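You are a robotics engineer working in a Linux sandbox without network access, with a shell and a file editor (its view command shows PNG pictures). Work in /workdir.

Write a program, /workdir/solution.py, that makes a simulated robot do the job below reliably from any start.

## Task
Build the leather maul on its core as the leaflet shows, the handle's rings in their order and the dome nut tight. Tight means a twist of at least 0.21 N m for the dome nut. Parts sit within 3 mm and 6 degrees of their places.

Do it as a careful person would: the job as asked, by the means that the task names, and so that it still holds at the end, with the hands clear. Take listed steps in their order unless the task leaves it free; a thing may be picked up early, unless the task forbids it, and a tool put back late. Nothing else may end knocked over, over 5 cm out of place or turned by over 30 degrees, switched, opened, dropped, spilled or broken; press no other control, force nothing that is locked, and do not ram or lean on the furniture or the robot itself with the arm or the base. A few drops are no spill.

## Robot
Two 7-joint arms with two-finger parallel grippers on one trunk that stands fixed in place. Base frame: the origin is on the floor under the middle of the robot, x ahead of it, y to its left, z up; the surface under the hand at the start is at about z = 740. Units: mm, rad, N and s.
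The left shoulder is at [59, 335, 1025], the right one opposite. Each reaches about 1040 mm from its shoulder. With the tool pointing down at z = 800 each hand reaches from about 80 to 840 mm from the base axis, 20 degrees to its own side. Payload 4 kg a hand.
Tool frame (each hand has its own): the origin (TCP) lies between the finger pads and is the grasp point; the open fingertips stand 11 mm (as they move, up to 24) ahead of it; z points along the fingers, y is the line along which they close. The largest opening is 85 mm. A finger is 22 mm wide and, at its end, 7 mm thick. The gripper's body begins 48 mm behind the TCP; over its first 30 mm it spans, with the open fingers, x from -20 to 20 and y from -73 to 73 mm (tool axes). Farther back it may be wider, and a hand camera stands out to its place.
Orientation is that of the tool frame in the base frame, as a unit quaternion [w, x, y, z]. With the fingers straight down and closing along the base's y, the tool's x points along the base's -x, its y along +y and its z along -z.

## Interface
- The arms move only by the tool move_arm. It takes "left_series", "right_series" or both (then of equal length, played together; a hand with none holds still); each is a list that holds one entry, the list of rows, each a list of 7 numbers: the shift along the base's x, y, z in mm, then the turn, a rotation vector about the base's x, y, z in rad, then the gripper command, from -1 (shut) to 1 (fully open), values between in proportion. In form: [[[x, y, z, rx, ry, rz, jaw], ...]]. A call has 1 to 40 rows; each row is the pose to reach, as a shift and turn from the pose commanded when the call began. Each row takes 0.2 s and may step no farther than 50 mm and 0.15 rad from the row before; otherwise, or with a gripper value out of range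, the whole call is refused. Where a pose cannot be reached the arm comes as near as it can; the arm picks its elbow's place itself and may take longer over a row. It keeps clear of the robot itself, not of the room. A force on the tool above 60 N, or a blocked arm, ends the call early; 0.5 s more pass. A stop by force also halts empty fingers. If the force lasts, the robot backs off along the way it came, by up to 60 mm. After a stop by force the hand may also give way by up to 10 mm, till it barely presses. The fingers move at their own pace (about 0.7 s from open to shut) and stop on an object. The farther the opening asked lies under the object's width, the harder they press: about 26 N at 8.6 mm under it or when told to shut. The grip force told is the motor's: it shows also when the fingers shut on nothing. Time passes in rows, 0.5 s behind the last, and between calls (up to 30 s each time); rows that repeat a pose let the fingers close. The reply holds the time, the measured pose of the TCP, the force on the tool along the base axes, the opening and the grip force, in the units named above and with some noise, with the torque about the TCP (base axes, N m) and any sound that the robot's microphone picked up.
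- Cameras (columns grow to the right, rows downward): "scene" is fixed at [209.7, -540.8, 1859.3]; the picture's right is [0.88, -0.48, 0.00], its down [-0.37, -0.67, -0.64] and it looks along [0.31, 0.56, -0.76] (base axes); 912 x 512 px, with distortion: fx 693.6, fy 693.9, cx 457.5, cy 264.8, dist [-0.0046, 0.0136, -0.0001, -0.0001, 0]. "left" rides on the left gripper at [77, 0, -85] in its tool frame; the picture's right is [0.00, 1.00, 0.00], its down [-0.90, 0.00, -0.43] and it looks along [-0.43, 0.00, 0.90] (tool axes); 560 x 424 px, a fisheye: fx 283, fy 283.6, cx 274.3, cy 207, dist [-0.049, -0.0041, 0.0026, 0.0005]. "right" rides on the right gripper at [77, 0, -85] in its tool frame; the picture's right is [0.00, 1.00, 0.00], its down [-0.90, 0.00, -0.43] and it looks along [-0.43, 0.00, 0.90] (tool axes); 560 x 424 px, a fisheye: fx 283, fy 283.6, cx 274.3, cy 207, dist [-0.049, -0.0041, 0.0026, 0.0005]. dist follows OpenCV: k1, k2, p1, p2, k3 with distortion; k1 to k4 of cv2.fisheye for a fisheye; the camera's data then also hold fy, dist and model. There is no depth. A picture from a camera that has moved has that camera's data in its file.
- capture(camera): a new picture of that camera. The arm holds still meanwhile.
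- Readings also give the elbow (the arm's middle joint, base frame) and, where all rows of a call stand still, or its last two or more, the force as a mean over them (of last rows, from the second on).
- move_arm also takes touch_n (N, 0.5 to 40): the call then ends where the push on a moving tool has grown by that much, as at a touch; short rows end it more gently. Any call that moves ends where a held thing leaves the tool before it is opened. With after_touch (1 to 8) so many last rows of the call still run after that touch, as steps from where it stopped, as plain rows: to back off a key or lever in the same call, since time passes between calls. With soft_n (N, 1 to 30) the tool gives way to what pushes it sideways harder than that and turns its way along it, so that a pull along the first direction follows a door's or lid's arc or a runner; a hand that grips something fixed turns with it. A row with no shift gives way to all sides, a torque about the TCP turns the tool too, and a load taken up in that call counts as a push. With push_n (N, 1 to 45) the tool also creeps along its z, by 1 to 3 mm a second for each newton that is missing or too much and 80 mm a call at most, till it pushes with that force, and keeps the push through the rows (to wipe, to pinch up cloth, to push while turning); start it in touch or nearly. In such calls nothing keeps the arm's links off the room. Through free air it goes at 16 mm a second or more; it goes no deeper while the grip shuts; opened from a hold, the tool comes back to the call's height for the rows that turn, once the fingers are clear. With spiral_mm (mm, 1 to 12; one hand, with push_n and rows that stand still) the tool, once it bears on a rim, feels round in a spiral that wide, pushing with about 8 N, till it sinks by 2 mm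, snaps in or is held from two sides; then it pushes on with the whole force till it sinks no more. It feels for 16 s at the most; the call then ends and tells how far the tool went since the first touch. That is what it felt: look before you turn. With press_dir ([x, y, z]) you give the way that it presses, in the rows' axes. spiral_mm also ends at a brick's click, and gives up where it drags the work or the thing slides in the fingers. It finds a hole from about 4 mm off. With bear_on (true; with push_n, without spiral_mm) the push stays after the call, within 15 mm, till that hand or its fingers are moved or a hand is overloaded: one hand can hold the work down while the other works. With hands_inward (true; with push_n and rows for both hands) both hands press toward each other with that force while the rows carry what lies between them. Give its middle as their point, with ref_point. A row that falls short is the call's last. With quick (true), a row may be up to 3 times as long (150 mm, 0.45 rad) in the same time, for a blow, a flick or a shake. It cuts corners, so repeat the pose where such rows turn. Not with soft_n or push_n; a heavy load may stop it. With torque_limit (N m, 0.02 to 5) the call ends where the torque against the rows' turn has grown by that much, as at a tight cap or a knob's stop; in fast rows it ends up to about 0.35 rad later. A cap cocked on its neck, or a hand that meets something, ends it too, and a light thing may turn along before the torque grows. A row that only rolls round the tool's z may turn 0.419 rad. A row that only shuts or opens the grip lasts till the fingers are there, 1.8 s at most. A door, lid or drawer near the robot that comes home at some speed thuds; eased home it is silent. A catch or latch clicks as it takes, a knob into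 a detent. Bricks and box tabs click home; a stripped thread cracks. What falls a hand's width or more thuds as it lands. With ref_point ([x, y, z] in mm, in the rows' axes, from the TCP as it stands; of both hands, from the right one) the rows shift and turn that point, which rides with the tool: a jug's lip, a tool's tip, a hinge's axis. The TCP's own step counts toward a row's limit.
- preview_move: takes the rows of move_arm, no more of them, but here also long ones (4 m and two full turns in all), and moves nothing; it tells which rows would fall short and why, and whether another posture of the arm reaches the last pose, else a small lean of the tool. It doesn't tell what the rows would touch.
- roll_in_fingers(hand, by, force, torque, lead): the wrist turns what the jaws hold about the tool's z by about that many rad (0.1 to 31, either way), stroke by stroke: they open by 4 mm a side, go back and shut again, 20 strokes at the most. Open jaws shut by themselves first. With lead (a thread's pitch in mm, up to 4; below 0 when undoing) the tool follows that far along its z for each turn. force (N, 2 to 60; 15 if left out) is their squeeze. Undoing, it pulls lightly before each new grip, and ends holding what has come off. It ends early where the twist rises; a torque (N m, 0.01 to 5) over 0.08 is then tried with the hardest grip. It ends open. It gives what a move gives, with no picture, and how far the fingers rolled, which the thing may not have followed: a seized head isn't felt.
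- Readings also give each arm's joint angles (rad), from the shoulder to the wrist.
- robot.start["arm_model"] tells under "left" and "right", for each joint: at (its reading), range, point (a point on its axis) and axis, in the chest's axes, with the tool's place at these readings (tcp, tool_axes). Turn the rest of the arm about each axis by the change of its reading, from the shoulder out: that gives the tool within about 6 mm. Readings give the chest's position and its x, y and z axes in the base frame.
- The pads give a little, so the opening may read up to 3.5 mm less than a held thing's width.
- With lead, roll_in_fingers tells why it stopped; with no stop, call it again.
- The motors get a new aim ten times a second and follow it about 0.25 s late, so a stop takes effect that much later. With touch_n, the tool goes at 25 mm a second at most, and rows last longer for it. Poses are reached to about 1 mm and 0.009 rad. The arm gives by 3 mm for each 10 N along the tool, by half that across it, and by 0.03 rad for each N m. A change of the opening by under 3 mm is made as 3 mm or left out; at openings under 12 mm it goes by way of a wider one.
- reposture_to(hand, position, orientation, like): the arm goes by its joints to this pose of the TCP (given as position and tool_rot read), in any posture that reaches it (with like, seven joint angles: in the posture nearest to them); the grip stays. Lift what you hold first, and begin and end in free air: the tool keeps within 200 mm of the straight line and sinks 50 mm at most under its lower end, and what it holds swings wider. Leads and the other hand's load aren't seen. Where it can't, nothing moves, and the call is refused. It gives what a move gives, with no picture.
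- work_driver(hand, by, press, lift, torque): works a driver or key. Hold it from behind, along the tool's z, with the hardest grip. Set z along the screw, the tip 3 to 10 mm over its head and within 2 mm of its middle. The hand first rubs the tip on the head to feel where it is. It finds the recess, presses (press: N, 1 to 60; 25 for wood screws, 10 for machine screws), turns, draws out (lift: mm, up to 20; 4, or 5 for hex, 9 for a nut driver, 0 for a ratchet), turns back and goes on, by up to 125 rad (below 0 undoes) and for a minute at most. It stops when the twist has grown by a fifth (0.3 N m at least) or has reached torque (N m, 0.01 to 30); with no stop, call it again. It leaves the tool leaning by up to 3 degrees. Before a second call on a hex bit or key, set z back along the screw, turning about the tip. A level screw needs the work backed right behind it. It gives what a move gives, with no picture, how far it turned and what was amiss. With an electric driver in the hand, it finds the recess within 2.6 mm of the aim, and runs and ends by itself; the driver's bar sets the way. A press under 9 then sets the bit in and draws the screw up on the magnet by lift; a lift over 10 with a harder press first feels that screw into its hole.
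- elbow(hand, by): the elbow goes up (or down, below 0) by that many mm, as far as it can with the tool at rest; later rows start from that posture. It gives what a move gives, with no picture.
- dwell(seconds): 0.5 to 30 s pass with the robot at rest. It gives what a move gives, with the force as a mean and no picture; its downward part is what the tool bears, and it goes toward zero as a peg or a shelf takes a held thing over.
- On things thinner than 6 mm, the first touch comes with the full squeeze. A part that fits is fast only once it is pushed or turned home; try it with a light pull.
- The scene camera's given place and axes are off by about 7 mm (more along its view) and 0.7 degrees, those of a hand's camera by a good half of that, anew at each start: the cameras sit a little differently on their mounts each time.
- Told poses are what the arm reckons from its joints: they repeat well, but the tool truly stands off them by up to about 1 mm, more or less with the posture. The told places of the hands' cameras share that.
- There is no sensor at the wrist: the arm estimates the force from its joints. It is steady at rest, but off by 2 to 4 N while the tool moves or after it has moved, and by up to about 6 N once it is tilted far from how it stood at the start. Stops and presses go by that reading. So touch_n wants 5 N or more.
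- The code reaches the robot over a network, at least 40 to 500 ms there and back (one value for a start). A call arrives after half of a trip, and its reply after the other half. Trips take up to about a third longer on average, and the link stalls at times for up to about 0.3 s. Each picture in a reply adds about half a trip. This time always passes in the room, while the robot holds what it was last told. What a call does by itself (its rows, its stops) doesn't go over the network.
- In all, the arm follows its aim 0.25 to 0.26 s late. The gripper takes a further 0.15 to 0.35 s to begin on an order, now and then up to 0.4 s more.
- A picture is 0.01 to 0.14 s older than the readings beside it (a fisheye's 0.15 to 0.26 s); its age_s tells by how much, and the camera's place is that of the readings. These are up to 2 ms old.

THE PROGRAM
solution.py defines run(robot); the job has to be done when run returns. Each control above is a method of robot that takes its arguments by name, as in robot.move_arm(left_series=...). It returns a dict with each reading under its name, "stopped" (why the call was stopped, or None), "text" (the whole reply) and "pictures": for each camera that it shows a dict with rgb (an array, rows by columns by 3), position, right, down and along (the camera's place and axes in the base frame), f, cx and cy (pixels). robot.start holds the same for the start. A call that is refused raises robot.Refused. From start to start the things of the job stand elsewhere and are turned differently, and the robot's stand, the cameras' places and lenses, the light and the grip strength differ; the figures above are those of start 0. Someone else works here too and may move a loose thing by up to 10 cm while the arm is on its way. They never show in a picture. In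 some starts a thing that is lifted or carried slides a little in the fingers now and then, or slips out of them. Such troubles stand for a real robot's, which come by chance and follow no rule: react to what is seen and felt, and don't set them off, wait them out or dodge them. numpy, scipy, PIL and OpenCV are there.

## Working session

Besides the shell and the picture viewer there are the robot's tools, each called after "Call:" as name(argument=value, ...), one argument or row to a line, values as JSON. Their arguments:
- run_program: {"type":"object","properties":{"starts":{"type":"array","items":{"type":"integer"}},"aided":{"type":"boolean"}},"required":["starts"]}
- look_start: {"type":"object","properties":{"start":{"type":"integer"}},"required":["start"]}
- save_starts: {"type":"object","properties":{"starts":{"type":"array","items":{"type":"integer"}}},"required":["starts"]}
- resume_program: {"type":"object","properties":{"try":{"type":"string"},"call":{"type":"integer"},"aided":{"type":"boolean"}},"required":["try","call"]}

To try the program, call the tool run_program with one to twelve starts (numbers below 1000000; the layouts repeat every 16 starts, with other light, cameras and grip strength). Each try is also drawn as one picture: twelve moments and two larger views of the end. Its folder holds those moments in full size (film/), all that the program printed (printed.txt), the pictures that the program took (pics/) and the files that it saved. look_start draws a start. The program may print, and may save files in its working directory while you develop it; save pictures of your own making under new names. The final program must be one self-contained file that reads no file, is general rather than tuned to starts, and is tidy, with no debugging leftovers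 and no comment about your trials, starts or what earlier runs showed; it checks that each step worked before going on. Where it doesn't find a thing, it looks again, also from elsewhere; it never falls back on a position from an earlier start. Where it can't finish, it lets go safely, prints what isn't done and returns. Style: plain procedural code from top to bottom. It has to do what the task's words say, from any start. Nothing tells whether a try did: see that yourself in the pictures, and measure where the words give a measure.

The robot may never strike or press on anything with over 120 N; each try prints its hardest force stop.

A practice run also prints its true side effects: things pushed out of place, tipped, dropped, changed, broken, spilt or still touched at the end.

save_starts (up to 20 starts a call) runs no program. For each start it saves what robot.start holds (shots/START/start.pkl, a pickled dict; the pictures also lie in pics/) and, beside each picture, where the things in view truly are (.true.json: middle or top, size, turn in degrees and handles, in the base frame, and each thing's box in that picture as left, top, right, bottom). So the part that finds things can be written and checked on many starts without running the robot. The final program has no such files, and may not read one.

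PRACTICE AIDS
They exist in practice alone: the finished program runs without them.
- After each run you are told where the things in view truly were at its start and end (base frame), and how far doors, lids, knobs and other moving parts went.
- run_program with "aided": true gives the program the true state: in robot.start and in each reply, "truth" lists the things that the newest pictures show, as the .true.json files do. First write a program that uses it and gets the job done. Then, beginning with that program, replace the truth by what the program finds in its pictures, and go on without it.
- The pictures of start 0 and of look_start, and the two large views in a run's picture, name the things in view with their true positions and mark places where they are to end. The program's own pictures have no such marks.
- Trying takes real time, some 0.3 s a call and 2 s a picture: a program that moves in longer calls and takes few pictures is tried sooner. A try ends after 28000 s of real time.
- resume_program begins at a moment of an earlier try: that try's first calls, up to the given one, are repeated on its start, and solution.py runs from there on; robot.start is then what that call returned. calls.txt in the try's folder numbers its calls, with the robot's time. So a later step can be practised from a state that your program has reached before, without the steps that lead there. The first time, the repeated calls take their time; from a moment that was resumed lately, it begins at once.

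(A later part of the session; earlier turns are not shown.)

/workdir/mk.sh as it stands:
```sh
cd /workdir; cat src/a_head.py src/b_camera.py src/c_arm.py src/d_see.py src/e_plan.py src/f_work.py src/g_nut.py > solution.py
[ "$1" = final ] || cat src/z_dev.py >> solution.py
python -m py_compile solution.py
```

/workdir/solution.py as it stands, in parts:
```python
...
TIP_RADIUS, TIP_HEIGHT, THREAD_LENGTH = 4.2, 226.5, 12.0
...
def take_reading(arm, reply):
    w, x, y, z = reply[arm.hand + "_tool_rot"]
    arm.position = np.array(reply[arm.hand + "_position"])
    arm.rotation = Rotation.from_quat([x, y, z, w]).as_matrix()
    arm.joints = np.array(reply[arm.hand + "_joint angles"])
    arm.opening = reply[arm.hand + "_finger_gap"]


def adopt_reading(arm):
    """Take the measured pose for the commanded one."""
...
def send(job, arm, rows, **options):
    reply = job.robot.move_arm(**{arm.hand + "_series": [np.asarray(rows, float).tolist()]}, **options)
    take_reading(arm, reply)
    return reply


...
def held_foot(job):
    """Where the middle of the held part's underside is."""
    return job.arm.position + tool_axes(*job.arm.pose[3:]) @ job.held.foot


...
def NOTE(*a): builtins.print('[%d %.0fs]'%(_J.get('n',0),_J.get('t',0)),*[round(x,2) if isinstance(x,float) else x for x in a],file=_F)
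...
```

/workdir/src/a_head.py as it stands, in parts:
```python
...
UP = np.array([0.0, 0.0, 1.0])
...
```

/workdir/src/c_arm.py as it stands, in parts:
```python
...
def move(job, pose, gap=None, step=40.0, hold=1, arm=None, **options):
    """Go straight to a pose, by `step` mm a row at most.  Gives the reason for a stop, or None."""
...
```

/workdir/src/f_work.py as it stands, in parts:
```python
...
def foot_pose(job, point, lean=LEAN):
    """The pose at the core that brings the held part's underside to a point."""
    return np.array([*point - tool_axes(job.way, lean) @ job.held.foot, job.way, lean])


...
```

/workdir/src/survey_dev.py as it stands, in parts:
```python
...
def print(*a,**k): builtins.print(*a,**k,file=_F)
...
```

```bash
cd /workdir && cat src/f_work.py src/g_nut.py src/z_dev.py
```

```text
# ---------------------------------------------------------------- looking round

def look(job):
    arm = job.arm
    view = make_view(job.robot.capture(camera=arm.hand)["pictures"][arm.hand], job.mount)
    view.hidden = hand_shadow(view, arm.position, arm.rotation, arm.opening)
    return view


def look_round(job, stations, **how):
    """Pictures from over these places (back, left, camera height)."""
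    views = []
    for back, left, height in stations:
        if go_and_look(job, bench_point(job, back, left), height, **how):
            views.append(look(job))
            tend_elbow(job)
    return views


def list_parts(job, views):
    """Note the loose parts that the pictures show, as many of each kind as there should be."""
    spots = [spot for view in views for spot in spot_parts(job, view, bench_point(job, 0, 0), 290)]
    job.parts = []
    for part in gather(spots):
        if sum(other.kind == part.kind for other in job.parts) < ORDER[len(job.built):].count(part.kind):
            job.parts.append(part)


def survey(job):
    """Look over the whole bench, from other places than last time."""
    job.surveys += 1
    job.arm.gap = 85.0
    shift = 40 * direction(100 * job.surveys)
    list_parts(job, look_round(job, [station + shift for station in STATIONS]))


def get_ready(job):
    """Find the workplace, choose the arm, calibrate its camera and find the core and the parts."""
    views = [make_view(picture) for picture in job.robot.start["pictures"].values()]
    middle, heading, share = find_mat(views, (500, 0), 700, np.arange(-90, 90, 3), 8)
    middle, job.heading, share = find_mat(views, middle, 30, heading + np.arange(-4, 4.1, 0.5), 3)
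    job.core = (middle - MAT_MIDDLE * direction(job.heading))[:2]
    job.arm, idle = sorted((make_arm(job.robot.start, hand) for hand in ("left", "right")),
                           key=lambda arm: np.linalg.norm(arm.points[0, :2] - job.core))
    park(job, idle)
    unwind(job)
    views = look_round(job, STATIONS)
    views += look_round(job, [(70, 0, 350)], turns=(0, 20), lean=0)
    views += look_round(job, [(0, 70, 350)], turns=(90, 70), lean=0)
    views += look_round(job, [(0, -60, 350)], turns=(-60, -40), lean=0)
    views += look_round(job, [(0, 40, 370), (0, -40, 370)])
    mat = flat_grid(bench_point(job, MAT_MIDDLE, 0), job.heading, (150, 190), 4, job.top)
    job.mat_colour = np.median(np.vstack([rgb[seen] for rgb, seen in
                                          (colours_at(view, mat) for view in views)]), axis=0)
    job.leaflet = find_leaflet(job, views)
    fit_mount(job, views)
    views = [make_view(view.picture, job.mount, view.hidden) for view in views]
    job.leaflet = find_leaflet(job, views)
    list_parts(job, views)
    job.way = choose_way(job)
    job.tip = find_tip(job)


def choose_way(job):
    """The hand's heading at the core: the one that leaves the joints the most room."""
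    arm, best = job.arm, []
    for turn in (20, 40, 0, 60, -20, 80):
        heading = outward(arm, job.core) + turn
        high, low = (np.array([*bench_point(job, 0, 0, up), heading, LEAN]) for up in (310, 105))
        _, margin, _ = rehearse(job, arm, high, upright_posture(arm, high), low[None, None], arm.gap)
        best.append((min(margin[0], 0.25), -len(best), heading))
    return max(best)[2]


def go_to(job, pose):
    route = find_route(job, pose)
    if route is None:
        tend_elbow(job, 10)
        route = find_route(job, pose)
    if route is None:
        raise Trouble("there is no clear way for the arm")
    travel(job, route)


def home(job):
    return np.array([*bench_point(job, 0, 0, 305), job.way, LEAN])


def find_tip(job):
    """The middle of the core's tip, from four sides, as the hand sees it when it works there."""
    tip = bench_point(job, 0, 0, TIP_HEIGHT)
    found = []
    for side in range(4):
        camera = tip + 28 * direction(job.way + 90 * side) + 148 * UP
        go_to(job, np.array([*camera - tool_axes(job.way, LEAN) @ CAMERA, job.way, LEAN]))
        view = look(job)
        centre, fit = find_disc(view, tip, TIP_RADIUS, 4)
        NOTE('tip', side, centre - tip, fit)
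        if fit > 0.4:
            found.append(centre)
    if len(found) < 2:
        raise Trouble("the core's tip is not to be seen")
    return np.mean(found, axis=0)


# ---------------------------------------------------------------- picking up and putting down

def holds(job, kind):
    return -4.5 < job.arm.opening - 2 * SIZE[kind][0] < 2


def work_fingers(job, gap):
    job.arm.gap = gap
    send(job, job.arm, [[0, 0, 0, 0, 0, 0, jaw(gap)]] * 4)


def let_go(job, kind):
    work_fingers(job, max(open_gap(kind), job.arm.opening + 8))
    job.arm.load, job.held = np.zeros((0, 4)), None


def sight_part(job, part):
    """Look at a part from close by.  False if it is no longer where it was."""
    spots = spot_parts(job, look(job), part.place, 80)
    there = False
    for spot in spots:
        if spot.kind == part.kind and np.linalg.norm(spot.place - part.place) < 10:
            part.place, there = spot.place, True
        elif spot.fit > 0.6 and all(np.linalg.norm((spot.place - other.place)[:2]) > 15
                                    for other in job.parts):
            job.parts.append(spot)
    return there


def grasp(job, part, plan):
    """Pick a part up to the hover height.  False if it is not in the hand then."""
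    arm, (pose, route) = job.arm, plan
    arm.gap = open_gap(part.kind)
    travel(job, route)
    if not sight_part(job, part):
        survey(job)
        return False
    pose = grasp_pose(job, part.kind, part.place, *pose[3:])
    if hand_room(job, pose[None], arm.gap, part)[0] < 0:
        return False
    move(job, raised(pose, HOVER - 15), step=15)
    stopped = move(job, pose, step=5, touch_n=10)
    if stopped and arm.position[2] > pose[2] + 3:
        travel(job, [raised(pose, HOVER)])
        survey(job)
        return False
    work_fingers(job, 0)
    hang = arm.position[2] - job.top
    if not holds(job, part.kind):
        let_go(job, part.kind)
        travel(job, [raised(pose, HOVER)])
        survey(job)
        return False
    job.parts = [other for other in job.parts if other is not part]
    radius, height = SIZE[part.kind]
    foot = np.array([*part.place[:2], job.top])
    job.held = Record(kind=part.kind, foot=(foot - arm.position) @ tool_axes(*arm.pose[3:]))
    arm.load = np.array([[*(foot + up * UP - arm.position) @ tool_axes(*arm.pose[3:]), radius + 3]
                         for up in ((12, 32, 52) if part.kind == "head" else (height / 2,))])
    move(job, raised(pose, HOVER), step=15)
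    return True


def free_place(job, kind, lean):
    """A pose in which to set the held part down where the hand can take it again as it needs to."""
    places = [bench_point(job, back, left) for back in range(-190, 120, 30)
              for left in range(-190, 191, 30) if np.hypot(back, left) > 110]
    room = [min([np.linalg.norm((place - part.place)[:2]) for part in job.parts] + [90])
            for place in places]
    reach = [np.linalg.norm((place - job.arm.points[0])[:2]) for place in places]
    for index in np.argsort(abs(np.array(reach) - 560) / 5 - room)[:12]:
        part = Record(kind=kind, place=places[index])
        plan = plan_grasp(job, part, [lean])
        if plan and plan_grasp(job, part, [working_lean(kind)]):
            return part, plan
    raise Trouble("there is no free place on the mat")


def working_lean(kind):
    return 0.0 if kind == "nut" else LEAN


def put_down(job):
    """Set the held part on a free place of the mat."""
    kind, load = job.held.kind, job.arm.load
    part, (pose, route) = free_place(job, kind, round(job.arm.pose[4]))
    travel(job, route)
    move(job, raised(pose, 20), step=10)
    move(job, raised(pose, -1), step=3, touch_n=7)
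    let_go(job, kind)
    move(job, raised(pose, HOVER), step=15)
    part.place[2] += RIM_HEIGHT[kind]
    job.parts.append(part)


def fetch(job, kind):
    """Get a part of this kind into the hand, with the lean that its fitting needs."""
    for _ in range(8):
        parts = [part for part in job.parts if part.kind == kind]
        for leans in ([working_lean(kind)], OTHER_LEANS):
            plans = ((part, plan_grasp(job, part, leans)) for part in parts)
            part, plan = next(((part, plan) for part, plan in plans if plan), (None, None))
            if plan:
                break
        if not plan:
            survey(job)
        elif grasp(job, part, plan):
            if plan[0][4] == working_lean(kind):
                return
            put_down(job)
    raise Trouble(f"the {kind} part could not be picked up")


def clear_round_core(job):
    """Move aside the parts that the growing stack would put out of the hand's reach."""
    for index, kind in enumerate(ORDER):
        for part in [part for part in job.parts if part.kind == kind]:
            if index and np.linalg.norm(part.place[:2] - job.core) < 115:
                job.built = ORDER[:-1]
                plan = plan_grasp(job, part, [working_lean(kind)] + OTHER_LEANS)
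                job.built = []
                plan = None if plan else plan_grasp(job, part, [LEAN] + OTHER_LEANS)
                if plan and grasp(job, part, plan):
                    put_down(job)


# ---------------------------------------------------------------- threading a part on

def seat(job):
    """The height of the top of the stack."""
    return job.top + FLANGE_HEIGHT + sum(SIZE[kind][1] for kind in job.built)


def held_foot(job):
    """Where the middle of the held part's underside is."""
    return job.arm.position + tool_axes(*job.arm.pose[3:]) @ job.held.foot


def foot_pose(job, point, lean=LEAN):
    """The pose at the core that brings the held part's underside to a point."""
    return np.array([*point - tool_axes(job.way, lean) @ job.held.foot, job.way, lean])


def measure_in_hand(job):
    kind = job.held.kind
    view = look(job)
    view.hidden = None
    guess = held_foot(job) + RIM_HEIGHT[kind] * UP
    centre, fit = find_disc(view, guess, SIZE[kind][0], 4)
    hole, hfit = find_disc(view, guess, HOLE_RADIUS, 4)
    A = np.array([direction(job.way), direction(job.way + 90)])
    NOTE('in hand', kind, A @ (centre - guess), fit, fit_circle(view, centre, SIZE[kind][0], 1)[1], 'hole', A @ (hole - guess), hfit)
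    if fit > 0.4:
        job.held.foot = job.held.foot + (centre - guess) @ tool_axes(*job.arm.pose[3:])


def feel_for_hole(job, push):
    arm = job.arm
    reply = send(job, arm, [[0, 0, 0, 0, 0, 0, jaw(arm.gap)]] * 2, push_n=push, spiral_mm=4,
                 press_dir=[0, 0, -1])
    adopt_reading(arm)


def thread_on(job):
    """Lead the held part down the core to its seat and let go."""
    arm, kind = job.arm, job.held.kind
    go_to(job, foot_pose(job, job.tip + 12 * UP - 60 * direction(job.way)))
    if not holds(job, kind):
        return False
    measure_in_hand(job)
    move(job, foot_pose(job, job.tip + 12 * UP), step=15)
    move(job, foot_pose(job, job.tip + 4 * UP), step=4)
    aim = foot_pose(job, job.tip)
    NOTE('aim error', arm.position[:2] - aim[:2])
    past = job.tip[2] - THREAD_LENGTH - 5
    for _ in range(4):
        if held_foot(job)[2] < past + 1:
            break
        if move(job, raised(arm.pose, past - held_foot(job)[2]), step=1.5, touch_n=7):
            NOTE('touch at', held_foot(job)[2] - job.tip[2])
            feel_for_hole(job, 8)
            NOTE('after spiral', held_foot(job) - job.tip)
    else:
        return False
    lowest = max(seat(job), job.tip[2] - BRACKET_CLEAR + (held_foot(job) - arm.position)[2])
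    for _ in range(3):
        if held_foot(job)[2] > lowest + 2:
            stopped = move(job, raised(arm.pose, lowest + 0.5 - held_foot(job)[2]), step=5, touch_n=12)
            NOTE('slid', held_foot(job)[2] - seat(job), stopped)
    let_go(job, kind)
    move(job, raised(arm.pose, job.tip[2] + 45 - arm.pose[2]), step=25)
    look(job)
    return True


def run(robot):
    job = Record(robot=robot, top=BENCH_TOP, built=[], parts=[], held=None, idle_arm=([], []),
                 leaflet=(170.0, 0.0), mount=np.zeros(6), surveys=0)
    get_ready(job)
    clear_round_core(job)
    for kind in ORDER[:-1]:
        fetch(job, kind)
        if not thread_on(job):
            raise Trouble("failed")
        job.built.append(kind)
        tend_elbow(job)
    finish(job)


def finish(job):
    fetch(job, "nut")
    go_to(job, foot_pose(job, job.tip + 12 * UP - 60 * direction(job.way), 0))
    measure_in_hand(job)
    move(job, foot_pose(job, job.tip + 12 * UP, 0), step=15)
    look(job)


# ---- dev hooks
import pickle, builtins, traceback, sys
np.set_printoptions(precision=2,suppress=True,linewidth=200)
_F=open("dbg.txt","w",buffering=1);LOG=[];_J={}
def NOTE(*a): builtins.print('[%d %.0fs]'%(_J.get('n',0),_J.get('t',0)),*[round(x,2) if isinstance(x,float) else x for x in a],file=_F)
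class Spy:
    def __init__(s,r): s.r=r;s.start=r.start;s.Refused=r.Refused
    def __getattr__(s,name):
        def call(**k):
            _J['n']=_J.get('n',0)+1
            try: r=getattr(s.r,name)(**k)
            except s.Refused as e: NOTE('REFUSED',name,e);_J['n']-=1;raise
            _J['t']=r.get('time',_J.get('t',0));job=_J.get('job')
            if name=='capture':
                a=job.arm
                LOG.append(dict(n=_J['n'],tag=[f.name for f in traceback.extract_stack()[-5:-1]],picture=r['pictures'][k['camera']],truth=r.get('truth'),position=a.position,rotation=a.rotation,pose=a.pose,joints=a.joints,gap=a.opening,held=job.held and Record(**vars(job.held)),built=list(job.built)))
            elif r.get('stopped') or 'spiral_mm' in k or name not in('move_arm','reposture_to'):
                h=job.arm.hand;NOTE('   ',name,{a:b for a,b in k.items() if 'series' not in a},'|',' '.join(l for l in r['text'].split('\n') if not l.startswith(('left_','right_','time','chest')))[:420],'F',r[h+'_contact_force'],'M',r[h+'_moment'],'gap',r[h+'_finger_gap'],'z',r[h+'_position'])
            return r
        return call
def _wrap(name):
    f=globals()[name]
    def g(job,*a,**k):
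        _J['job']=job;NOTE('>',name,*[x if isinstance(x,str) else (x.kind,x.place) if hasattr(x,'place') else x[0] if isinstance(x,tuple) else '' for x in a])
        r=f(job,*a,**k)
        if r is not None: NOTE('<',name,r,'gap',job.arm.opening)
        return r
    globals()[name]=g
for _n in ('get_ready','survey','grasp','put_down','thread_on','finish','screw_on','stack_check','recover'):
    if _n in globals(): _wrap(_n)
_run=run
def run(robot):
    try: _run(Spy(robot))
    finally:
        job=_J['job'];pickle.dump(dict(log=LOG,job={k:v for k,v in vars(job).items() if k not in('robot','parts')},parts=[(p.kind,p.place) for p in job.parts]),open('log.pkl','wb'))
```

```bash
cd /workdir && ls runs | tail -8; ls runs/012_start0; tail -30 runs/012_start0/dbg.txt; sed -n 160,175p runs/012_start0/calls.txt | cut -c1-400
```

```text
011_start3
011_start4
011_start5
011_start6
011_start8
011_start9
012_start0
012_start4
calls.txt
dbg.txt
film
film.png
log.pkl
pics
printed.txt
solution.py
[98 194s] after spiral [  0.81  -0.27 -91.58]
[99 196s] slid 0.62 None
[102 200s] < thread_on True gap 45.2
[102 200s] > grasp ('beige', array([535.52, 370.9 , 751.05])) [535.1  366.18 767.01  84.9   24.  ]
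[109 213s] < grasp True gap 32.0
[109 213s] > thread_on
[112 217s] in hand beige [1.25 0.17] 0.53 16.45 hole [0.49 0.27] 1.0
[114 220s] aim error [ 0.37 -0.14]
[116 228s] slid 0.7 None
[119 232s] < thread_on True gap 48.0
[119 232s] > grasp ('brown', array([521.54, 207.65, 751.05])) [519.6  203.47 766.72  65.14  24.  ]
[126 245s] < grasp True gap 34.4
[126 245s] > thread_on
[128 248s] in hand brown [0.99 0.28] 0.53 17.31 hole [0.77 0.24] 0.9
[130 250s] aim error [0.21 0.05]
[132 258s] slid 0.1 None
[135 261s] < thread_on True gap 51.6
[136 263s] > grasp ('brown', array([791.14, 158.19, 751.05])) [786.73 156.86 766.72  16.77  24.  ]
[143 275s] < grasp True gap 34.4
[143 275s] > thread_on
[147 280s] in hand brown [-0.18  0.18] 0.56 17.54 hole [-0.61  0.16] 0.86
[149 283s] aim error [-0.6   0.05]
[151 290s] slid 0.2 None
[154 294s] < thread_on True gap 51.6
[154 294s] > grasp ('beige', array([420.56, 353.73, 751.05])) [423.83 350.31 767.01 133.75  24.  ]
[161 308s] < grasp True gap 31.2
[161 308s] > thread_on
[164 314s] in hand beige [-0.19  0.17] 0.67 15.95 hole [-0.11  0.13] 1.0
[166 317s] aim error [-0.55 -0.76]
[170 325s] < thread_on False gap 30.8
160 306.3 s move_arm
161 308.1 s move_arm
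162 312.8 s move_arm
163 313.8 s move_arm
164 314.0 s capture
165 315.9 s move_arm
166 317.1 s move_arm
167 320.7 s move_arm
168 322.1 s move_arm
169 323.5 s move_arm
170 324.9 s move_arm
```

```bash
cd /workdir && cat runs/012_start4/dbg.txt | cut -c1-250
```

```text
[0 0s] > get_ready
[29 70s] tip 0 [-0.76 -0.43  0.  ] 0.85
[31 71s] tip 1 [-0.59 -1.16  0.  ] 0.75
[33 73s] tip 2 [ 0.28 -0.21  0.  ] 0.88
[35 74s] tip 3 [-0.46 -0.1   0.  ] 0.85
[35 74s] > grasp ('head', array([475.72, 129.38, 803.79])) [473.75 126.65 806.18  54.23  24.  ]
[42 86s] < grasp True gap 52.4
[42 86s] > thread_on
[44 88s] in hand head [-0.29  0.5 ] 0.72 27.12 hole [-0.48  0.51] 1.0
[46 92s] aim error [-1.12  0.08]
[47 95s]     move_arm {'touch_n': 7} | left joints allow a turn about the tool's z of: [4.363, -3.142] stopped in row 15 (left hand): the force on the tool changed by as much as was asked; the commanded pose now lies on the row's line, as far along a
[47 95s] touch at -11.1
[48 106s]     move_arm {'push_n': 8, 'spiral_mm': 4, 'press_dir': [0, 0, -1]} | left joints allow a turn about the tool's z of: [4.538, -3.142] the left tool went since the first touch: [1.6, -0.1, -79.9] F [-1.3, -1.8, -0.1] M [0.12, -0.07, 0.16] ga
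[48 106s] after spiral [  0.33  -0.14 -91.12]
[49 110s] slid 8.78 None
[52 115s] < thread_on True gap 70.0
[52 115s] > grasp ('guard', array([696.63, 150.29, 747.79])) [692.76 148.55 766.62  24.23  24.  ]
[59 127s] < grasp True gap 40.7
[59 127s] > thread_on
[63 132s] in hand guard [0.36 0.26] 0.83 21.08 hole [0.06 0.31] 1.0
[65 135s] aim error [0.35 0.  ]
[67 144s] slid 0.4 None
[70 148s] < thread_on True gap 58.0
[70 148s] > grasp ('black', array([449.76, 284.57, 751.79])) [450.91 279.76 768.21 103.35  24.  ]
[78 163s] < grasp True gap 25.6
[78 163s] > thread_on
[80 166s] in hand black [-2.06  0.92] 0.68 12.78 hole [-0.55  0.74] 0.46
[82 170s] aim error [-0.12 -0.09]
[84 179s] slid 0.6 None
[87 182s] < thread_on True gap 41.6
[87 182s] > grasp ('red', array([689.89, 305.  , 751.79])) [685.27 303.53 768.    17.73  24.  ]
[94 195s] < grasp True gap 28.8
[94 195s] > thread_on
[98 200s] in hand red [-0.08  0.62] 0.71 14.51 hole [-0.42  0.61] 0.81
[100 204s] aim error [0.25 0.07]
[102 212s] slid 0.4 None
[105 216s] < thread_on True gap 44.8
[105 216s] > grasp ('beige', array([369.72, 197.59, 751.79])) [372.56 193.8  767.74 126.84  24.  ]
[112 230s] < grasp True gap 31.2
[112 230s] > thread_on
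[114 234s] in hand beige [-2.16  1.07] 0.53 16.35 hole [-2.91  1.3 ] 1.0
[116 237s] aim error [0.18 0.  ]
[118 245s] slid 0.5 None
[121 248s] < thread_on True gap 48.4
[121 248s] > grasp ('brown', array([586.91, 324.51, 751.79])) [584.56 320.54 767.45  59.4   24.  ]
[129 262s] < grasp True gap 34.0
[129 262s] > thread_on
[133 267s] in hand brown [-1.22  1.26] 0.68 17.46 hole [-1.53  1.31] 0.82
[135 270s] aim error [0.29 0.03]
[137 278s] slid 0.3 None
[140 282s] < thread_on True gap 51.2
[140 282s] > grasp ('brown', array([427.34, -55.28, 751.79])) [427.85 -50.7  767.45 -96.38  24.  ]
[147 296s] < grasp True gap 34.9
[147 296s] > thread_on
[149 301s] in hand brown [-1.04  0.47] 0.74 17.43 hole [-1.3   0.57] 0.82
[151 304s] aim error [ 0.18 -0.12]
[153 311s] slid 0.4 None
[156 315s] < thread_on True gap 50.8
[157 317s] > grasp ('beige', array([694.57, -53.68, 751.79])) [690.16 -51.97 767.74 -21.16  24.  ]
[163 328s] < grasp True gap 31.2
[163 328s] > thread_on
[165 330s] in hand beige [1.4  0.55] 0.54 16.18 hole [0.84 0.69] 1.0
[167 334s] aim error [ 0.59 -0.19]
[169 340s] slid -0.1 None
[172 344s] < thread_on True gap 48.4
[172 344s] > grasp ('red', array([562.5 ,  38.34, 751.79])) [557.72  39.2  768.   -10.14  24.  ]
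[180 357s] < grasp True gap 28.8
[180 357s] > thread_on
[182 359s] in hand red [0.74 1.08] 0.69 14.41 hole [0.44 1.1 ] 0.82
[184 362s] aim error [0.66 0.09]
[186 368s] slid 0.5 None
[189 372s] < thread_on True gap 44.8
[189 372s] > grasp ('black', array([587.14, -43.6 , 751.79])) [582.37 -42.3  768.21 -15.33  24.  ]
[196 384s] < grasp True gap 26.0
[196 384s] > thread_on
[198 387s] in hand black [0.77 0.4 ] 0.65 12.93 hole [0.45 0.37] 0.72
[200 390s] aim error [ 0.7  -0.47]
[202 395s] slid 0.4 None
[205 399s] < thread_on True gap 42.0
[205 399s] > grasp ('pommel', array([708.35,  71.93, 751.79])) [703.79  72.06 767.35  -1.71  24.  ]
[213 412s] < grasp True gap 35.1
[213 412s] > thread_on
[217 417s] in hand pommel [0.74 0.4 ] 0.85 18.13 hole [0.61 0.43] 1.0
[219 420s] aim error [-0.    0.41]
[221 425s] slid 0.6 None
[224 428s] < thread_on True gap 51.7
[224 428s] > finish
[224 428s] > grasp ('nut', array([440.57,  16.32, 754.79])) [440.57  16.32 765.63 -19.51   0.  ]
[231 441s] < grasp True gap 28.4
[233 444s] in hand nut [0.34 0.73] 0.58 14.37 hole [-4.67 -2.1 ] 0.39
```

```bash
cd /workdir && mkdir -p exp && cat > exp/base.py <<'EOF'

def revive(robot, path):
    d=pickle.load(open(path,'rb'))
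    job=Record(robot=robot,**d['job']);job.parts=[Record(kind=k,place=p) for k,p in d['parts']]
    _J['job']=job
    take_reading(job.arm,robot.start)
    return job,d
def show(r,h='left'):
    NOTE(r['text'].replace('\n',' | '))
    if r.get('truth'): NOTE([ (t.get('name'),t.get('middle') or t.get('top'),t.get('turn')) for t in (r['truth'] if isinstance(r['truth'],list) else r['truth'].get('things',[])) ])
EOF
cat > exp/e1.py <<'EOF'
def _run(robot):
    job,d=revive(robot,'/workdir/runs/012_start0/log.pkl')
    arm=job.arm
    adopt_reading(arm)
    show(robot.start)
    NOTE('foot',held_foot(job)-job.tip)
    past = job.tip[2] - THREAD_LENGTH - 5
    for k in range(3):
        n=int(np.ceil((held_foot(job)[2]-past)/1.5))
        dz=past-held_foot(job)[2]
        r=send(job,arm,[[0,0,dz*min(i/n,1),0,0,0,-1] for i in range(1,n+2)],touch_n=7)
        show(r);NOTE('foot',held_foot(job)-job.tip)
EOF
cat > exp.sh <<'EOF'
cd /workdir; sh mk.sh; cat exp/base.py exp/$1.py >> solution.py; python -m py_compile solution.py
EOF
sh exp.sh e1; python - <<'EOF'
import pickle,sys
sys.path.insert(0,'/workdir')
d=pickle.load(open('/workdir/runs/012_start4/log.pkl','rb'))
print(d['log'][-1]['truth'])
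print(d['job'].keys())
EOF
```

```text
[{'name': 'nylon maul head', 'centre': [588.0, 170.0, 806.0], 'size': [54.0, 54.0, 64.0], 'yaw': -142.0, 'tilt': 0, 'foot_top_z': [774.0, 838.0]}, {'name': 'brass guard', 'centre': [588.0, 170.0, 842.0], 'size': [42.0, 42.0, 8.0], 'yaw': 10.0, 'tilt': 0, 'foot_top_z': [838.0, 846.0]}, {'name': 'black leather ring', 'centre': [588.0, 170.0, 935.0], 'size': [26.0, 26.0, 12.0], 'yaw': 27.0, 'tilt': 0, 'foot_top_z': [929.0, 941.0]}, {'name': 'red leather ring', 'centre': [588.0, 169.0, 864.0], 'size': [29.0, 29.0, 12.0], 'yaw': -122.0, 'tilt': 0, 'foot_top_z': [858.0, 870.0]}, {'name': 'beige leather ring', 'centre': [588.0, 170.0, 911.0], 'size': [32.0, 32.0, 12.0], 'yaw': -85.0, 'tilt': 0, 'foot_top_z': [905.0, 917.0]}, {'name': 'brown leather ring', 'centre': [588.0, 170.0, 888.0], 'size': [35.0, 35.0, 12.0], 'yaw': -143.0, 'tilt': 0, 'foot_top_z': [882.0, 894.0]}, {'name': 'brown leather ring', 'centre': [588.0, 169.0, 899.0], 'size': [35.0, 35.0, 12.0], 'yaw': -14.0, 'tilt': 0, 'foot_top_z': [893.0, 905.0]}, {'name': 'beige leather ring', 'centre': [588.0, 170.0, 876.0], 'size': [32.0, 32.0, 12.0], 'yaw': 129.0, 'tilt': 0, 'foot_top_z': [870.0, 882.0]}, {'name': 'red leather ring', 'centre': [588.0, 170.0, 923.0], 'size': [29.0, 29.0, 12.0], 'yaw': 29.0, 'tilt': 0, 'foot_top_z': [917.0, 929.0]}, {'name': 'black leather ring', 'centre': [588.0, 169.0, 852.0], 'size': [26.0, 26.0, 12.0], 'yaw': -19.0, 'tilt': 0, 'foot_top_z': [846.0, 858.0]}, {'name': 'steel pommel', 'centre': [588.0, 170.0, 947.0], 'size': [36.0, 36.0, 12.0], 'yaw': -84.0, 'tilt': 0, 'foot_top_z': [941.0, 953.0]}, {'name': 'dome nut', 'centre': [589.0, 170.0, 989.0], 'size': [29.0, 29.0, 22.0], 'yaw': 102.0, 'tilt': 0, 'foot_top_z': [978.0, 1001.0]}, {'name': 'maul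 leaflet', 'centre': [916.0, 160.0, 873.0], 'size': [420.0, 193.0, 265.0], 'yaw': -77.0, 'tilt': 0, 'foot_top_z': [740.0, 1005.0]}, {'name': 'brass w type', 'centre': [598.0, -120.0, 751.0], 'size': [22.0, 18.0, 23.0], 'yaw': -90.0, 'tilt': 0, 'foot_top_z': [740.0, 763.0]}, {'name': 'brass r type', 'centre': [518.0, -120.0, 751.0], 'size': [15.0, 18.0, 23.0], 'yaw': -90.0, 'tilt': 0, 'foot_top_z': [740.0, 763.0]}, {'name': 'brass k type', 'centre': [438.0, -120.0, 751.0], 'size': [16.0, 18.0, 23.0], 'yaw': -90.0, 'tilt': 0, 'foot_top_z': [740.0, 763.0]}]
dict_keys(['top', 'built', 'held', 'idle_arm', 'leaflet', 'mount', 'surveys', 'heading', 'core', 'arm', 'mat_colour', 'way', 'tip'])
```

Call:
resume_program(
  try="012_start0",
  call=166,
  aided=true,
)

```text
start 0: the program ran to its end; ended at 323 s after 3 calls; force stops 0; side effects: maul ring is still touched; picture: runs/013_start0/film.png
truly, at the start (base frame, mm): nylon maul head middle [826.0, 240.0, 772.0], turned -132.0 degrees; brass guard middle [546.0, 33.0, 744.0], turned 29.0 degrees; black leather ring middle [675.0, -23.0, 746.0], turned -68.0 degrees; red leather ring middle [508.0, 134.0, 746.0], turned 125.0 degrees; beige leather ring middle [420.0, 353.0, 746.0], turned -65.0 degrees; brown leather ring middle [521.0, 207.0, 746.0], turned -165.0 degrees; brown leather ring middle [792.0, 157.0, 746.0], turned 58.0 degrees; beige leather ring middle [536.0, 370.0, 746.0], turned 82.0 degrees; red leather ring middle [428.0, 40.0, 746.0], turned 102.0 degrees; black leather ring middle [732.0, 201.0, 746.0], turned 27.0 degrees; steel pommel middle [711.0, 117.0, 746.0], turned -19.0 degrees; dome nut middle [623.0, 45.0, 751.0], turned 148.0 degrees; brass k type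 middle [488.0, -120.0, 751.0], turned -90.0 degrees; brass i type middle [488.0, -175.0, 751.0], turned -90.0 degrees
truly, at the end (base frame, mm): nylon maul head middle [638.0, 170.0, 806.0], turned -136.0 degrees; brass guard middle [639.0, 170.0, 842.0], turned 35.0 degrees; black leather ring middle [638.0, 170.0, 852.0], turned -41.0 degrees; red leather ring middle [638.0, 170.0, 864.0], turned 82.0 degrees; beige leather ring middle [638.0, 170.0, 958.0], turned 169.0 degrees; brown leather ring middle [638.0, 170.0, 888.0], turned 135.0 degrees; brown leather ring middle [638.0, 170.0, 900.0], turned 46.0 degrees; beige leather ring middle [638.0, 170.0, 876.0], turned 0.0 degrees; red leather ring middle [428.0, 40.0, 746.0], turned 102.0 degrees; black leather ring middle [732.0, 201.0, 746.0], turned 27.0 degrees; steel pommel middle [711.0, 117.0, 746.0], turned -19.0 degrees; dome nut middle [623.0, 45.0, 751.0], turned 148.0 degrees; brass w type middle [648.0, -120.0, 751.0], turned -90.0 degrees; brass r type middle [568.0, -120.0, 751.0], turned -90.0 degrees; brass k type middle [488.0, -120.0, 751.0], turned -90.0 degrees; maul leaflet middle [1007.0, 152.0, 873.0], turned -95.0 degrees
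```

```bash
cd /workdir && cat runs/013_start0/dbg.txt | sed -e 's/right_[a-z_ ]*: [^|]*|//g' | cut -c1-1100 | grep -v nylon
```

```text
[0 0s] time: 317.1 | left_position: [632.8, 169.7, 996.0] | left_tool_rot: [-0.012, 0.978, 0.04, 0.206] | left_contact_force: [0.2, -0.2, 1.8] | left_moment: [0.18, 0.08, 0.08] | left_finger_gap: 30.8 | left_finger_force: 25.7 | left_joint angles: [0.511, 0.469, 0.225, 1.503, 0.093, 0.801, -0.463] | left_elbow: [230.0, 241.0, 1399.1] |         left joints allow a turn about the tool's z of: [4.189, -3.491] | chest position: [-0.1, 0.1, 1024.7] | chest axes: [[1.0, 0.0, 0.0], [0.0, 1.0, 0.0], [0.0, 0.0, 1.0]]
[0 0s] foot [-0.45 -0.25  2.78]
[1 321s] time: 320.7 | left_position: [632.7, 169.3, 976.3] | left_tool_rot: [-0.012, 0.978, 0.04, 0.206] | left_contact_force: [0.6, -0.2, 1.0] | left_moment: [-0.06, 0.15, 0.04] | left_finger_gap: 30.8 | left_finger_force: 26.0 | left_joint angles: [0.511, 0.49, 0.225, 1.539, 0.094, 0.745, -0.471] | left_elbow: [235.9, 236.9, 1395.0] |         left joints allow a turn about the tool's z of: [4.189, -3.491] | chest position: [-0.1, 0.1, 1024.7] | chest axes: [[1.0, 0.0, 0.0], [0.0, 1.0, 0.0], [0.0, 0.0, 1.0]]
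[1 321s] foot [ -0.55  -0.65 -16.92]
[2 322s] time: 321.7 | left_position: [632.7, 169.3, 976.6] | left_tool_rot: [-0.012, 0.978, 0.04, 0.207] | left_contact_force: [0.6, -0.1, 1.0] | left_moment: [-0.07, 0.13, 0.06] | left_finger_gap: 30.8 | left_finger_force: 26.3 | left_joint angles: [0.511, 0.489, 0.225, 1.539, 0.094, 0.745, -0.471] | left_elbow: [235.9, 237.0, 1396.0] |         left joints allow a turn about the tool's z of: [4.189, -3.491] | chest position: [-0.1, 0.1, 1024.7] | chest axes: [[1.0, 0.0, 0.0], [0.0, 1.0, 0.0], [0.0, 0.0, 1.0]]
[2 322s] foot [ -0.55  -0.65 -16.62]
[3 323s] time: 322.8 | left_position: [632.8, 169.3, 976.6] | left_tool_rot: [-0.012, 0.978, 0.04, 0.207] | left_contact_force: [0.5, -0.1, 1.0] | left_moment: [-0.07, 0.13, 0.04] | left_finger_gap: 30.8 | left_finger_force: 26.2 | left_joint angles: [0.511, 0.489, 0.225, 1.539, 0.094, 0.745, -0.471] | left_elbow: [235.9, 237.0, 1395.1] |         left joints allow a turn about the tool's z of: [4.189, -3.491] | chest position: [-0.1, 0.1, 1024.7] | chest axes: [[1.0, 0.0, 0.0], [0.0, 1.0, 0.0], [0.0, 0.0, 1.0]]
[3 323s] foot [ -0.45  -0.65 -16.62]
```

Call:
resume_program(
  try="012_start0",
  call=167,
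  aided=true,
)

```text
start 0: the program ran to its end; ended at 325 s after 3 calls; force stops 0; side effects: maul ring is still touched; picture: runs/014_start0/film.png
truly, at the start (base frame, mm): nylon maul head middle [826.0, 240.0, 772.0], turned -132.0 degrees; brass guard middle [546.0, 33.0, 744.0], turned 29.0 degrees; black leather ring middle [675.0, -23.0, 746.0], turned -68.0 degrees; red leather ring middle [508.0, 134.0, 746.0], turned 125.0 degrees; beige leather ring middle [420.0, 353.0, 746.0], turned -65.0 degrees; brown leather ring middle [521.0, 207.0, 746.0], turned -165.0 degrees; brown leather ring middle [792.0, 157.0, 746.0], turned 58.0 degrees; beige leather ring middle [536.0, 370.0, 746.0], turned 82.0 degrees; red leather ring middle [428.0, 40.0, 746.0], turned 102.0 degrees; black leather ring middle [732.0, 201.0, 746.0], turned 27.0 degrees; steel pommel middle [711.0, 117.0, 746.0], turned -19.0 degrees; dome nut middle [623.0, 45.0, 751.0], turned 148.0 degrees; brass k type middle [488.0, -120.0, 751.0], turned -90.0 degrees; brass i type middle [488.0, -175.0, 751.0], turned -90.0 degrees
truly, at the end (base frame, mm): nylon maul head middle [638.0, 170.0, 806.0], turned -136.0 degrees; brass guard middle [639.0, 170.0, 842.0], turned 35.0 degrees; black leather ring middle [638.0, 170.0, 852.0], turned -41.0 degrees; red leather ring middle [638.0, 170.0, 864.0], turned 82.0 degrees; beige leather ring middle [639.0, 170.0, 961.0], turned 169.0 degrees; brown leather ring middle [638.0, 170.0, 888.0], turned 135.0 degrees; brown leather ring middle [638.0, 170.0, 900.0], turned 46.0 degrees; beige leather ring middle [638.0, 170.0, 876.0], turned 0.0 degrees; red leather ring middle [428.0, 40.0, 746.0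], turned 102.0 degrees; black leather ring middle [732.0, 201.0, 746.0], turned 27.0 degrees; steel pommel middle [711.0, 117.0, 746.0], turned -19.0 degrees; dome nut middle [623.0, 45.0, 751.0], turned 148.0 degrees; brass w type middle [648.0, -120.0, 751.0], turned -90.0 degrees; brass r type middle [568.0, -120.0, 751.0], turned -90.0 degrees; brass k type middle [488.0, -120.0, 751.0], turned -90.0 degrees; maul leaflet middle [1007.0, 152.0, 873.0], turned -95.0 degrees
```

```bash
cd /workdir && cat runs/014_start0/dbg.txt | sed -e 's/right_[a-z_ ]*: [^|]*|//g' | cut -c1-1100 | grep -v nylon; python - <<'EOF'
import pickle
d=pickle.load(open('/workdir/runs/012_start0/log.pkl','rb'))
a=d['job']['arm'];print(a.position,a.pose,d['job']['held'],d['job']['tip'])
EOF
```

```text
[0 0s] time: 320.7 | left_position: [633.2, 169.7, 980.1] | left_tool_rot: [-0.008, 0.978, 0.041, 0.205] | left_contact_force: [-0.8, -0.1, 6.6] | left_moment: [0.16, 0.18, 0.16] | left_finger_gap: 30.8 | left_finger_force: 25.7 | left_joint angles: [0.503, 0.485, 0.218, 1.532, 0.086, 0.754, -0.461] | left_elbow: [236.0, 240.0, 1396.1] |         left joints allow a turn about the tool's z of: [4.189, -3.491] | chest position: [-0.2, 0.1, 1024.7] | chest axes: [[1.0, 0.0, 0.0001], [0.0, 1.0, 0.0], [-0.0001, 0.0, 1.0]]
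[0 0s] foot [ -0.11  -0.25 -13.13]
[1 322s] time: 322.1 | left_position: [633.2, 169.7, 980.1] | left_tool_rot: [-0.007, 0.977, 0.041, 0.207] | left_contact_force: [-2.5, 0.2, 12.0] | left_moment: [0.2, 0.24, 0.16] | left_finger_gap: 30.8 | left_finger_force: 26.0 | left_joint angles: [0.503, 0.483, 0.22, 1.536, 0.086, 0.749, -0.463] | left_elbow: [234.9, 239.9, 1397.0] |         left joints allow a turn about the tool's z of: [4.189, -3.491] | chest position: [-0.4, 0.1, 1024.7] | chest axes: [[1.0, 0.0, 0.0003], [0.0, 1.0, 0.0], [-0.0003, 0.0, 1.0]]
[1 322s] foot [ -0.11  -0.25 -13.13]
[2 324s] time: 323.5 | left_position: [633.2, 169.7, 980.0] | left_tool_rot: [-0.007, 0.977, 0.041, 0.208] | left_contact_force: [-4.0, 0.9, 17.0] | left_moment: [0.21, 0.27, 0.17] | left_finger_gap: 30.8 | left_finger_force: 25.9 | left_joint angles: [0.504, 0.483, 0.22, 1.539, 0.087, 0.744, -0.464] | left_elbow: [234.9, 239.9, 1397.0] |         left joints allow a turn about the tool's z of: [4.189, -3.491] | chest position: [-0.5, 0.1, 1024.7] | chest axes: [[1.0, 0.0, 0.0004], [0.0, 1.0, 0.0], [-0.0004, 0.0, 1.0]]
[2 324s] foot [ -0.11  -0.25 -13.23]
[3 325s] time: 324.9 | left_position: [633.2, 169.7, 979.8] | left_tool_rot: [-0.006, 0.977, 0.041, 0.21] | left_contact_force: [-6.2, 1.7, 22.2] | left_moment: [0.22, 0.25, 0.14] | left_finger_gap: 30.8 | left_finger_force: 26.2 | left_joint angles: [0.506, 0.482, 0.222, 1.545, 0.089, 0.735, -0.466] | left_elbow: [234.0, 239.9, 1397.1] |         left joints allow a turn about the tool's z of: [4.189, -3.491] | chest position: [-0.6, 0.0, 1024.9] | chest axes: [[1.0, 0.0, 0.0006], [0.0, 1.0, 0.0], [-0.0006, 0.0, 1.0]]
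[3 325s] foot [ -0.11  -0.25 -13.43]
[633.1 169.5 979.8] [633.1        169.5        979.8          4.92245095  24.26146146] namespace(kind='beige', foot=array([-6.77569482, -0.24638126, 27.24556852])) [638.00942134 170.59421204 965.55401127]
```

```bash
cd /workdir && cat > exp/base.py <<'EOF'

def revive(robot, path):
    d=pickle.load(open(path,'rb'))
    job=Record(robot=robot,**d['job']);job.parts=[Record(kind=k,place=p) for k,p in d['parts']]
    _J['job']=job
    take_reading(job.arm,robot.start)
    return job,d
def show(r,h='left',names=('dome',)):
    NOTE(' | '.join(l for l in r['text'].split('\n') if not l.startswith(('right','chest','left_joint','left_elbow','left joints'))))
    if r.get('truth'): NOTE([ (t.get('name'),t.get('centre'),t.get('yaw'),t.get('tilt')) for t in r['truth'] if any(n in t['name'] for n in names)])
EOF
cat > exp/e2.py <<'EOF'
def _run(robot):
    job,d=revive(robot,'/workdir/runs/012_start4/log.pkl')
    arm=job.arm
    NOTE('foot',held_foot(job)-job.tip, job.held.foot, arm.position-job.tip)
    move(job, foot_pose(job, job.tip + 4 * UP,0), step=4)
    NOTE('foot',held_foot(job)-job.tip)
    s=move(job, foot_pose(job, job.tip - 12 * UP,0), step=1,touch_n=5)
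    NOTE('foot',held_foot(job)-job.tip,s)
    show(robot.capture(camera='left'))
    for k in range(6):
        r=robot.roll_in_fingers(hand='left',by=12,lead=1.5,torque=0.35)
        take_reading(arm,r);show(r)
        show(robot.capture(camera='left'))
EOF
sh exp.sh e2
```

```text
(no output)
```

Call:
resume_program(
  try="012_start4",
  call=235,
  aided=true,
)

```text
start 4: the program ran to its end; ended at 723 s after 15 calls; force stops 0; side effects: none; picture: runs/015_start4/film.png
truly, at the start (base frame, mm): nylon maul head middle [478.0, 129.0, 772.0], turned -109.0 degrees; brass guard middle [698.0, 149.0, 744.0], turned 12.0 degrees; black leather ring middle [589.0, -47.0, 746.0], turned -12.0 degrees; red leather ring middle [692.0, 305.0, 746.0], turned -128.0 degrees; beige leather ring middle [696.0, -55.0, 746.0], turned -131.0 degrees; brown leather ring middle [588.0, 324.0, 746.0], turned -111.0 degrees; brown leather ring middle [429.0, -56.0, 746.0], turned -132.0 degrees; beige leather ring middle [371.0, 197.0, 746.0], turned -126.0 degrees; red leather ring middle [564.0, 37.0, 746.0], turned -4.0 degrees; black leather ring middle [450.0, 285.0, 746.0], turned 63.0 degrees; steel pommel middle [710.0, 71.0, 746.0], turned -110.0 degrees; dome nut middle [442.0, 15.0, 751.0], turned 59.0 degrees; brass k type middle [438.0, -120.0, 751.0], turned -90.0 degrees; brass i type middle [438.0, -175.0, 751.0], turned -90.0 degrees; brass r type middle [518.0, -120.0, 751.0], turned -90.0 degrees
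truly, at the end (base frame, mm): nylon maul head middle [588.0, 170.0, 806.0], turned -142.0 degrees; brass guard middle [588.0, 170.0, 842.0], turned 11.0 degrees; black leather ring middle [588.0, 169.0, 935.0], turned 27.0 degrees; red leather ring middle [588.0, 169.0, 864.0], turned -122.0 degrees; beige leather ring middle [588.0, 170.0, 911.0], turned -85.0 degrees; brown leather ring middle [588.0, 170.0, 888.0], turned -143.0 degrees; brown leather ring middle [588.0, 169.0, 900.0], turned -14.0 degrees; beige leather ring middle [588.0, 170.0, 876.0], turned 129.0 degrees; red leather ring middle [588.0, 169.0, 923.0], turned 29.0 degrees; black leather ring middle [588.0, 169.0, 852.0], turned -19.0 degrees; steel pommel middle [588.0, 170.0, 947.0], turned -84.0 degrees; dome nut middle [588.0, 170.0, 965.0], turned -19.0 degrees; maul leaflet middle [916.0, 160.0, 873.0], turned -77.0 degrees; brass w type middle [598.0, -120.0, 751.0], turned -90.0 degrees; brass r type middle [518.0, -120.0, 751.0], turned -90.0 degrees; brass k type middle [438.0, -120.0, 751.0], turned -90.0 degrees
```

```bash
cd /workdir && cat runs/015_start4/dbg.txt | grep -v '^\[[0-9]* [0-9]*s\]     roll'| cut -c1-700
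```

```text
[0 0s] foot [ 0.15 -0.11 11.6 ] [-0.24 -0.82 25.31] [ 0.69 -0.77 36.91]
[1 447s] foot [-0.05  0.09  3.3 ]
[2 449s]     move_arm {'touch_n': 5} | left joints allow a turn about the tool's z of: [4.189, -2.793] stopped in row 9 (left hand): the force on the tool changed by as much as was asked; the commanded pose now lies on the row's line, as far along as the tool got F [-0.9, -0.7, 0.8] M [0.09, 0.0, 0.05] gap 28.4 z [586.3, 169.2, 988.0]
[2 449s] foot [-0.35 -0.21 -3.6 ] stopped in row 9 (left hand): the force on the tool changed by as much as was asked; the commanded pose now lies on the row's line, as far along as the tool got
[3 449s] taken
[3 449s] [('dome nut', [588.0, 170.0, 974.0], 101.0, 0)]
[4 498s] time: 498.3 | left_position: [588.6, 170.6, 985.1] | left_tool_rot: [0.005, -0.465, 0.885, 0.001] | left_contact_force: [-0.2, -0.2, 0.5] | left_mean force: [-0.52, -0.06, 0.7] | left_moment: [-0.03, -0.06, -0.05] | left_finger_gap: 43.5 | left_finger_force: 0.0 | fingers rolled: 12.008 | strokes: 5
[4 498s] [('dome nut', [588.0, 170.0, 971.0], 132.0, 0)]
[5 498s] taken
[5 498s] [('dome nut', [588.0, 170.0, 971.0], 132.0, 0)]
[6 557s] time: 557.4 | left_position: [587.9, 170.0, 983.4] | left_tool_rot: [0.013, -0.695, 0.719, -0.001] | left_contact_force: [-0.4, -0.7, 1.4] | left_mean force: [-0.24, -0.71, 1.35] | left_moment: [0.19, -0.08, 0.07] | left_finger_gap: 42.8 | left_finger_force: 0.0 | fingers rolled: 12.008 | strokes: 5
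[6 557s] [('dome nut', [588.0, 170.0, 968.0], 163.0, 0)]
[7 557s] taken
[7 557s] [('dome nut', [588.0, 170.0, 968.0], 163.0, 0)]
[8 618s] time: 618.3 | left_position: [587.9, 170.0, 981.0] | left_tool_rot: [-0.014, 0.867, -0.498, 0.005] | left_contact_force: [0.7, 1.7, 1.1] | left_mean force: [0.75, 1.68, 1.16] | left_moment: [-0.25, 0.15, -0.01] | left_finger_gap: 42.8 | left_finger_force: 0.2 | fingers rolled: 12.008 | strokes: 6
[8 618s] [('dome nut', [588.0, 170.0, 965.0], -165.0, 0)]
[9 618s] taken
[9 618s] [('dome nut', [588.0, 170.0, 965.0], -165.0, 0)]
[10 648s] time: 647.5 | left_position: [587.9, 170.4, 980.9] | left_tool_rot: [-0.011, 0.827, -0.562, 0.0] | left_contact_force: [-0.4, -1.6, 0.5] | left_mean force: [-0.27, -1.56, 0.46] | left_moment: [0.17, -0.05, 0.02] | left_finger_gap: 42.8 | left_finger_force: 0.0 | fingers rolled: 4.014 | strokes: 4 | stopped: the twist at the wrist rose to the torque asked for
[10 648s] [('dome nut', [588.0, 170.0, 965.0], -19.0, 0)]
[11 648s] taken
[11 648s] [('dome nut', [588.0, 170.0, 965.0], -19.0, 0)]
[12 677s] time: 676.8 | left_position: [588.9, 169.6, 981.2] | left_tool_rot: [-0.004, 0.953, -0.302, 0.0] | left_contact_force: [0.9, 0.0, 0.3] | left_mean force: [0.42, -0.12, 0.36] | left_moment: [0.0, 0.11, -0.05] | left_finger_gap: 43.5 | left_finger_force: 0.0 | fingers rolled: 2.513 | strokes: 4 | stopped: the twist at the wrist rose to the torque asked for
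[12 677s] [('dome nut', [588.0, 170.0, 965.0], -19.0, 0)]
[13 677s] taken
[13 677s] [('dome nut', [588.0, 170.0, 965.0], -19.0, 0)]
[14 723s] time: 722.9 | left_position: [588.1, 169.8, 981.5] | left_tool_rot: [0.006, -0.209, 0.978, 0.003] | left_contact_force: [0.8, -0.7, 0.8] | left_mean force: [0.92, -0.71, 0.79] | left_moment: [0.16, 0.25, 0.02] | left_finger_gap: 42.8 | left_finger_force: 0.0 | fingers rolled: 5.253 | strokes: 6 | stopped: the twist at the wrist rose to the torque asked for
[14 723s] [('dome nut', [588.0, 170.0, 965.0], -19.0, 0)]
[15 723s] taken
[15 723s] [('dome nut', [588.0, 170.0, 965.0], -19.0, 0)]
```

```bash
cd /workdir && tail -18 runs/015_start4/calls.txt; cat runs/015_start4/printed.txt | tail -5; ls runs/015_start4/pics | tail
```

```text
233 443.7 s capture
234 445.5 s move_arm
235 445.6 s capture
236 447.0 s move_arm
237 449.4 s move_arm
238 449.6 s capture
239 498.3 s roll_in_fingers
240 498.4 s capture
241 557.4 s roll_in_fingers
242 557.6 s capture
243 618.3 s roll_in_fingers
244 618.4 s capture
245 647.5 s roll_in_fingers
246 647.6 s capture
247 676.8 s roll_in_fingers
248 677.0 s capture
249 722.9 s roll_in_fingers
250 723.1 s capture
284_left.json
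284_left.png
287_left.json
287_left.png
289_left.json
289_left.png
292_left.json
292_left.png
295_left.json
295_left.png
```

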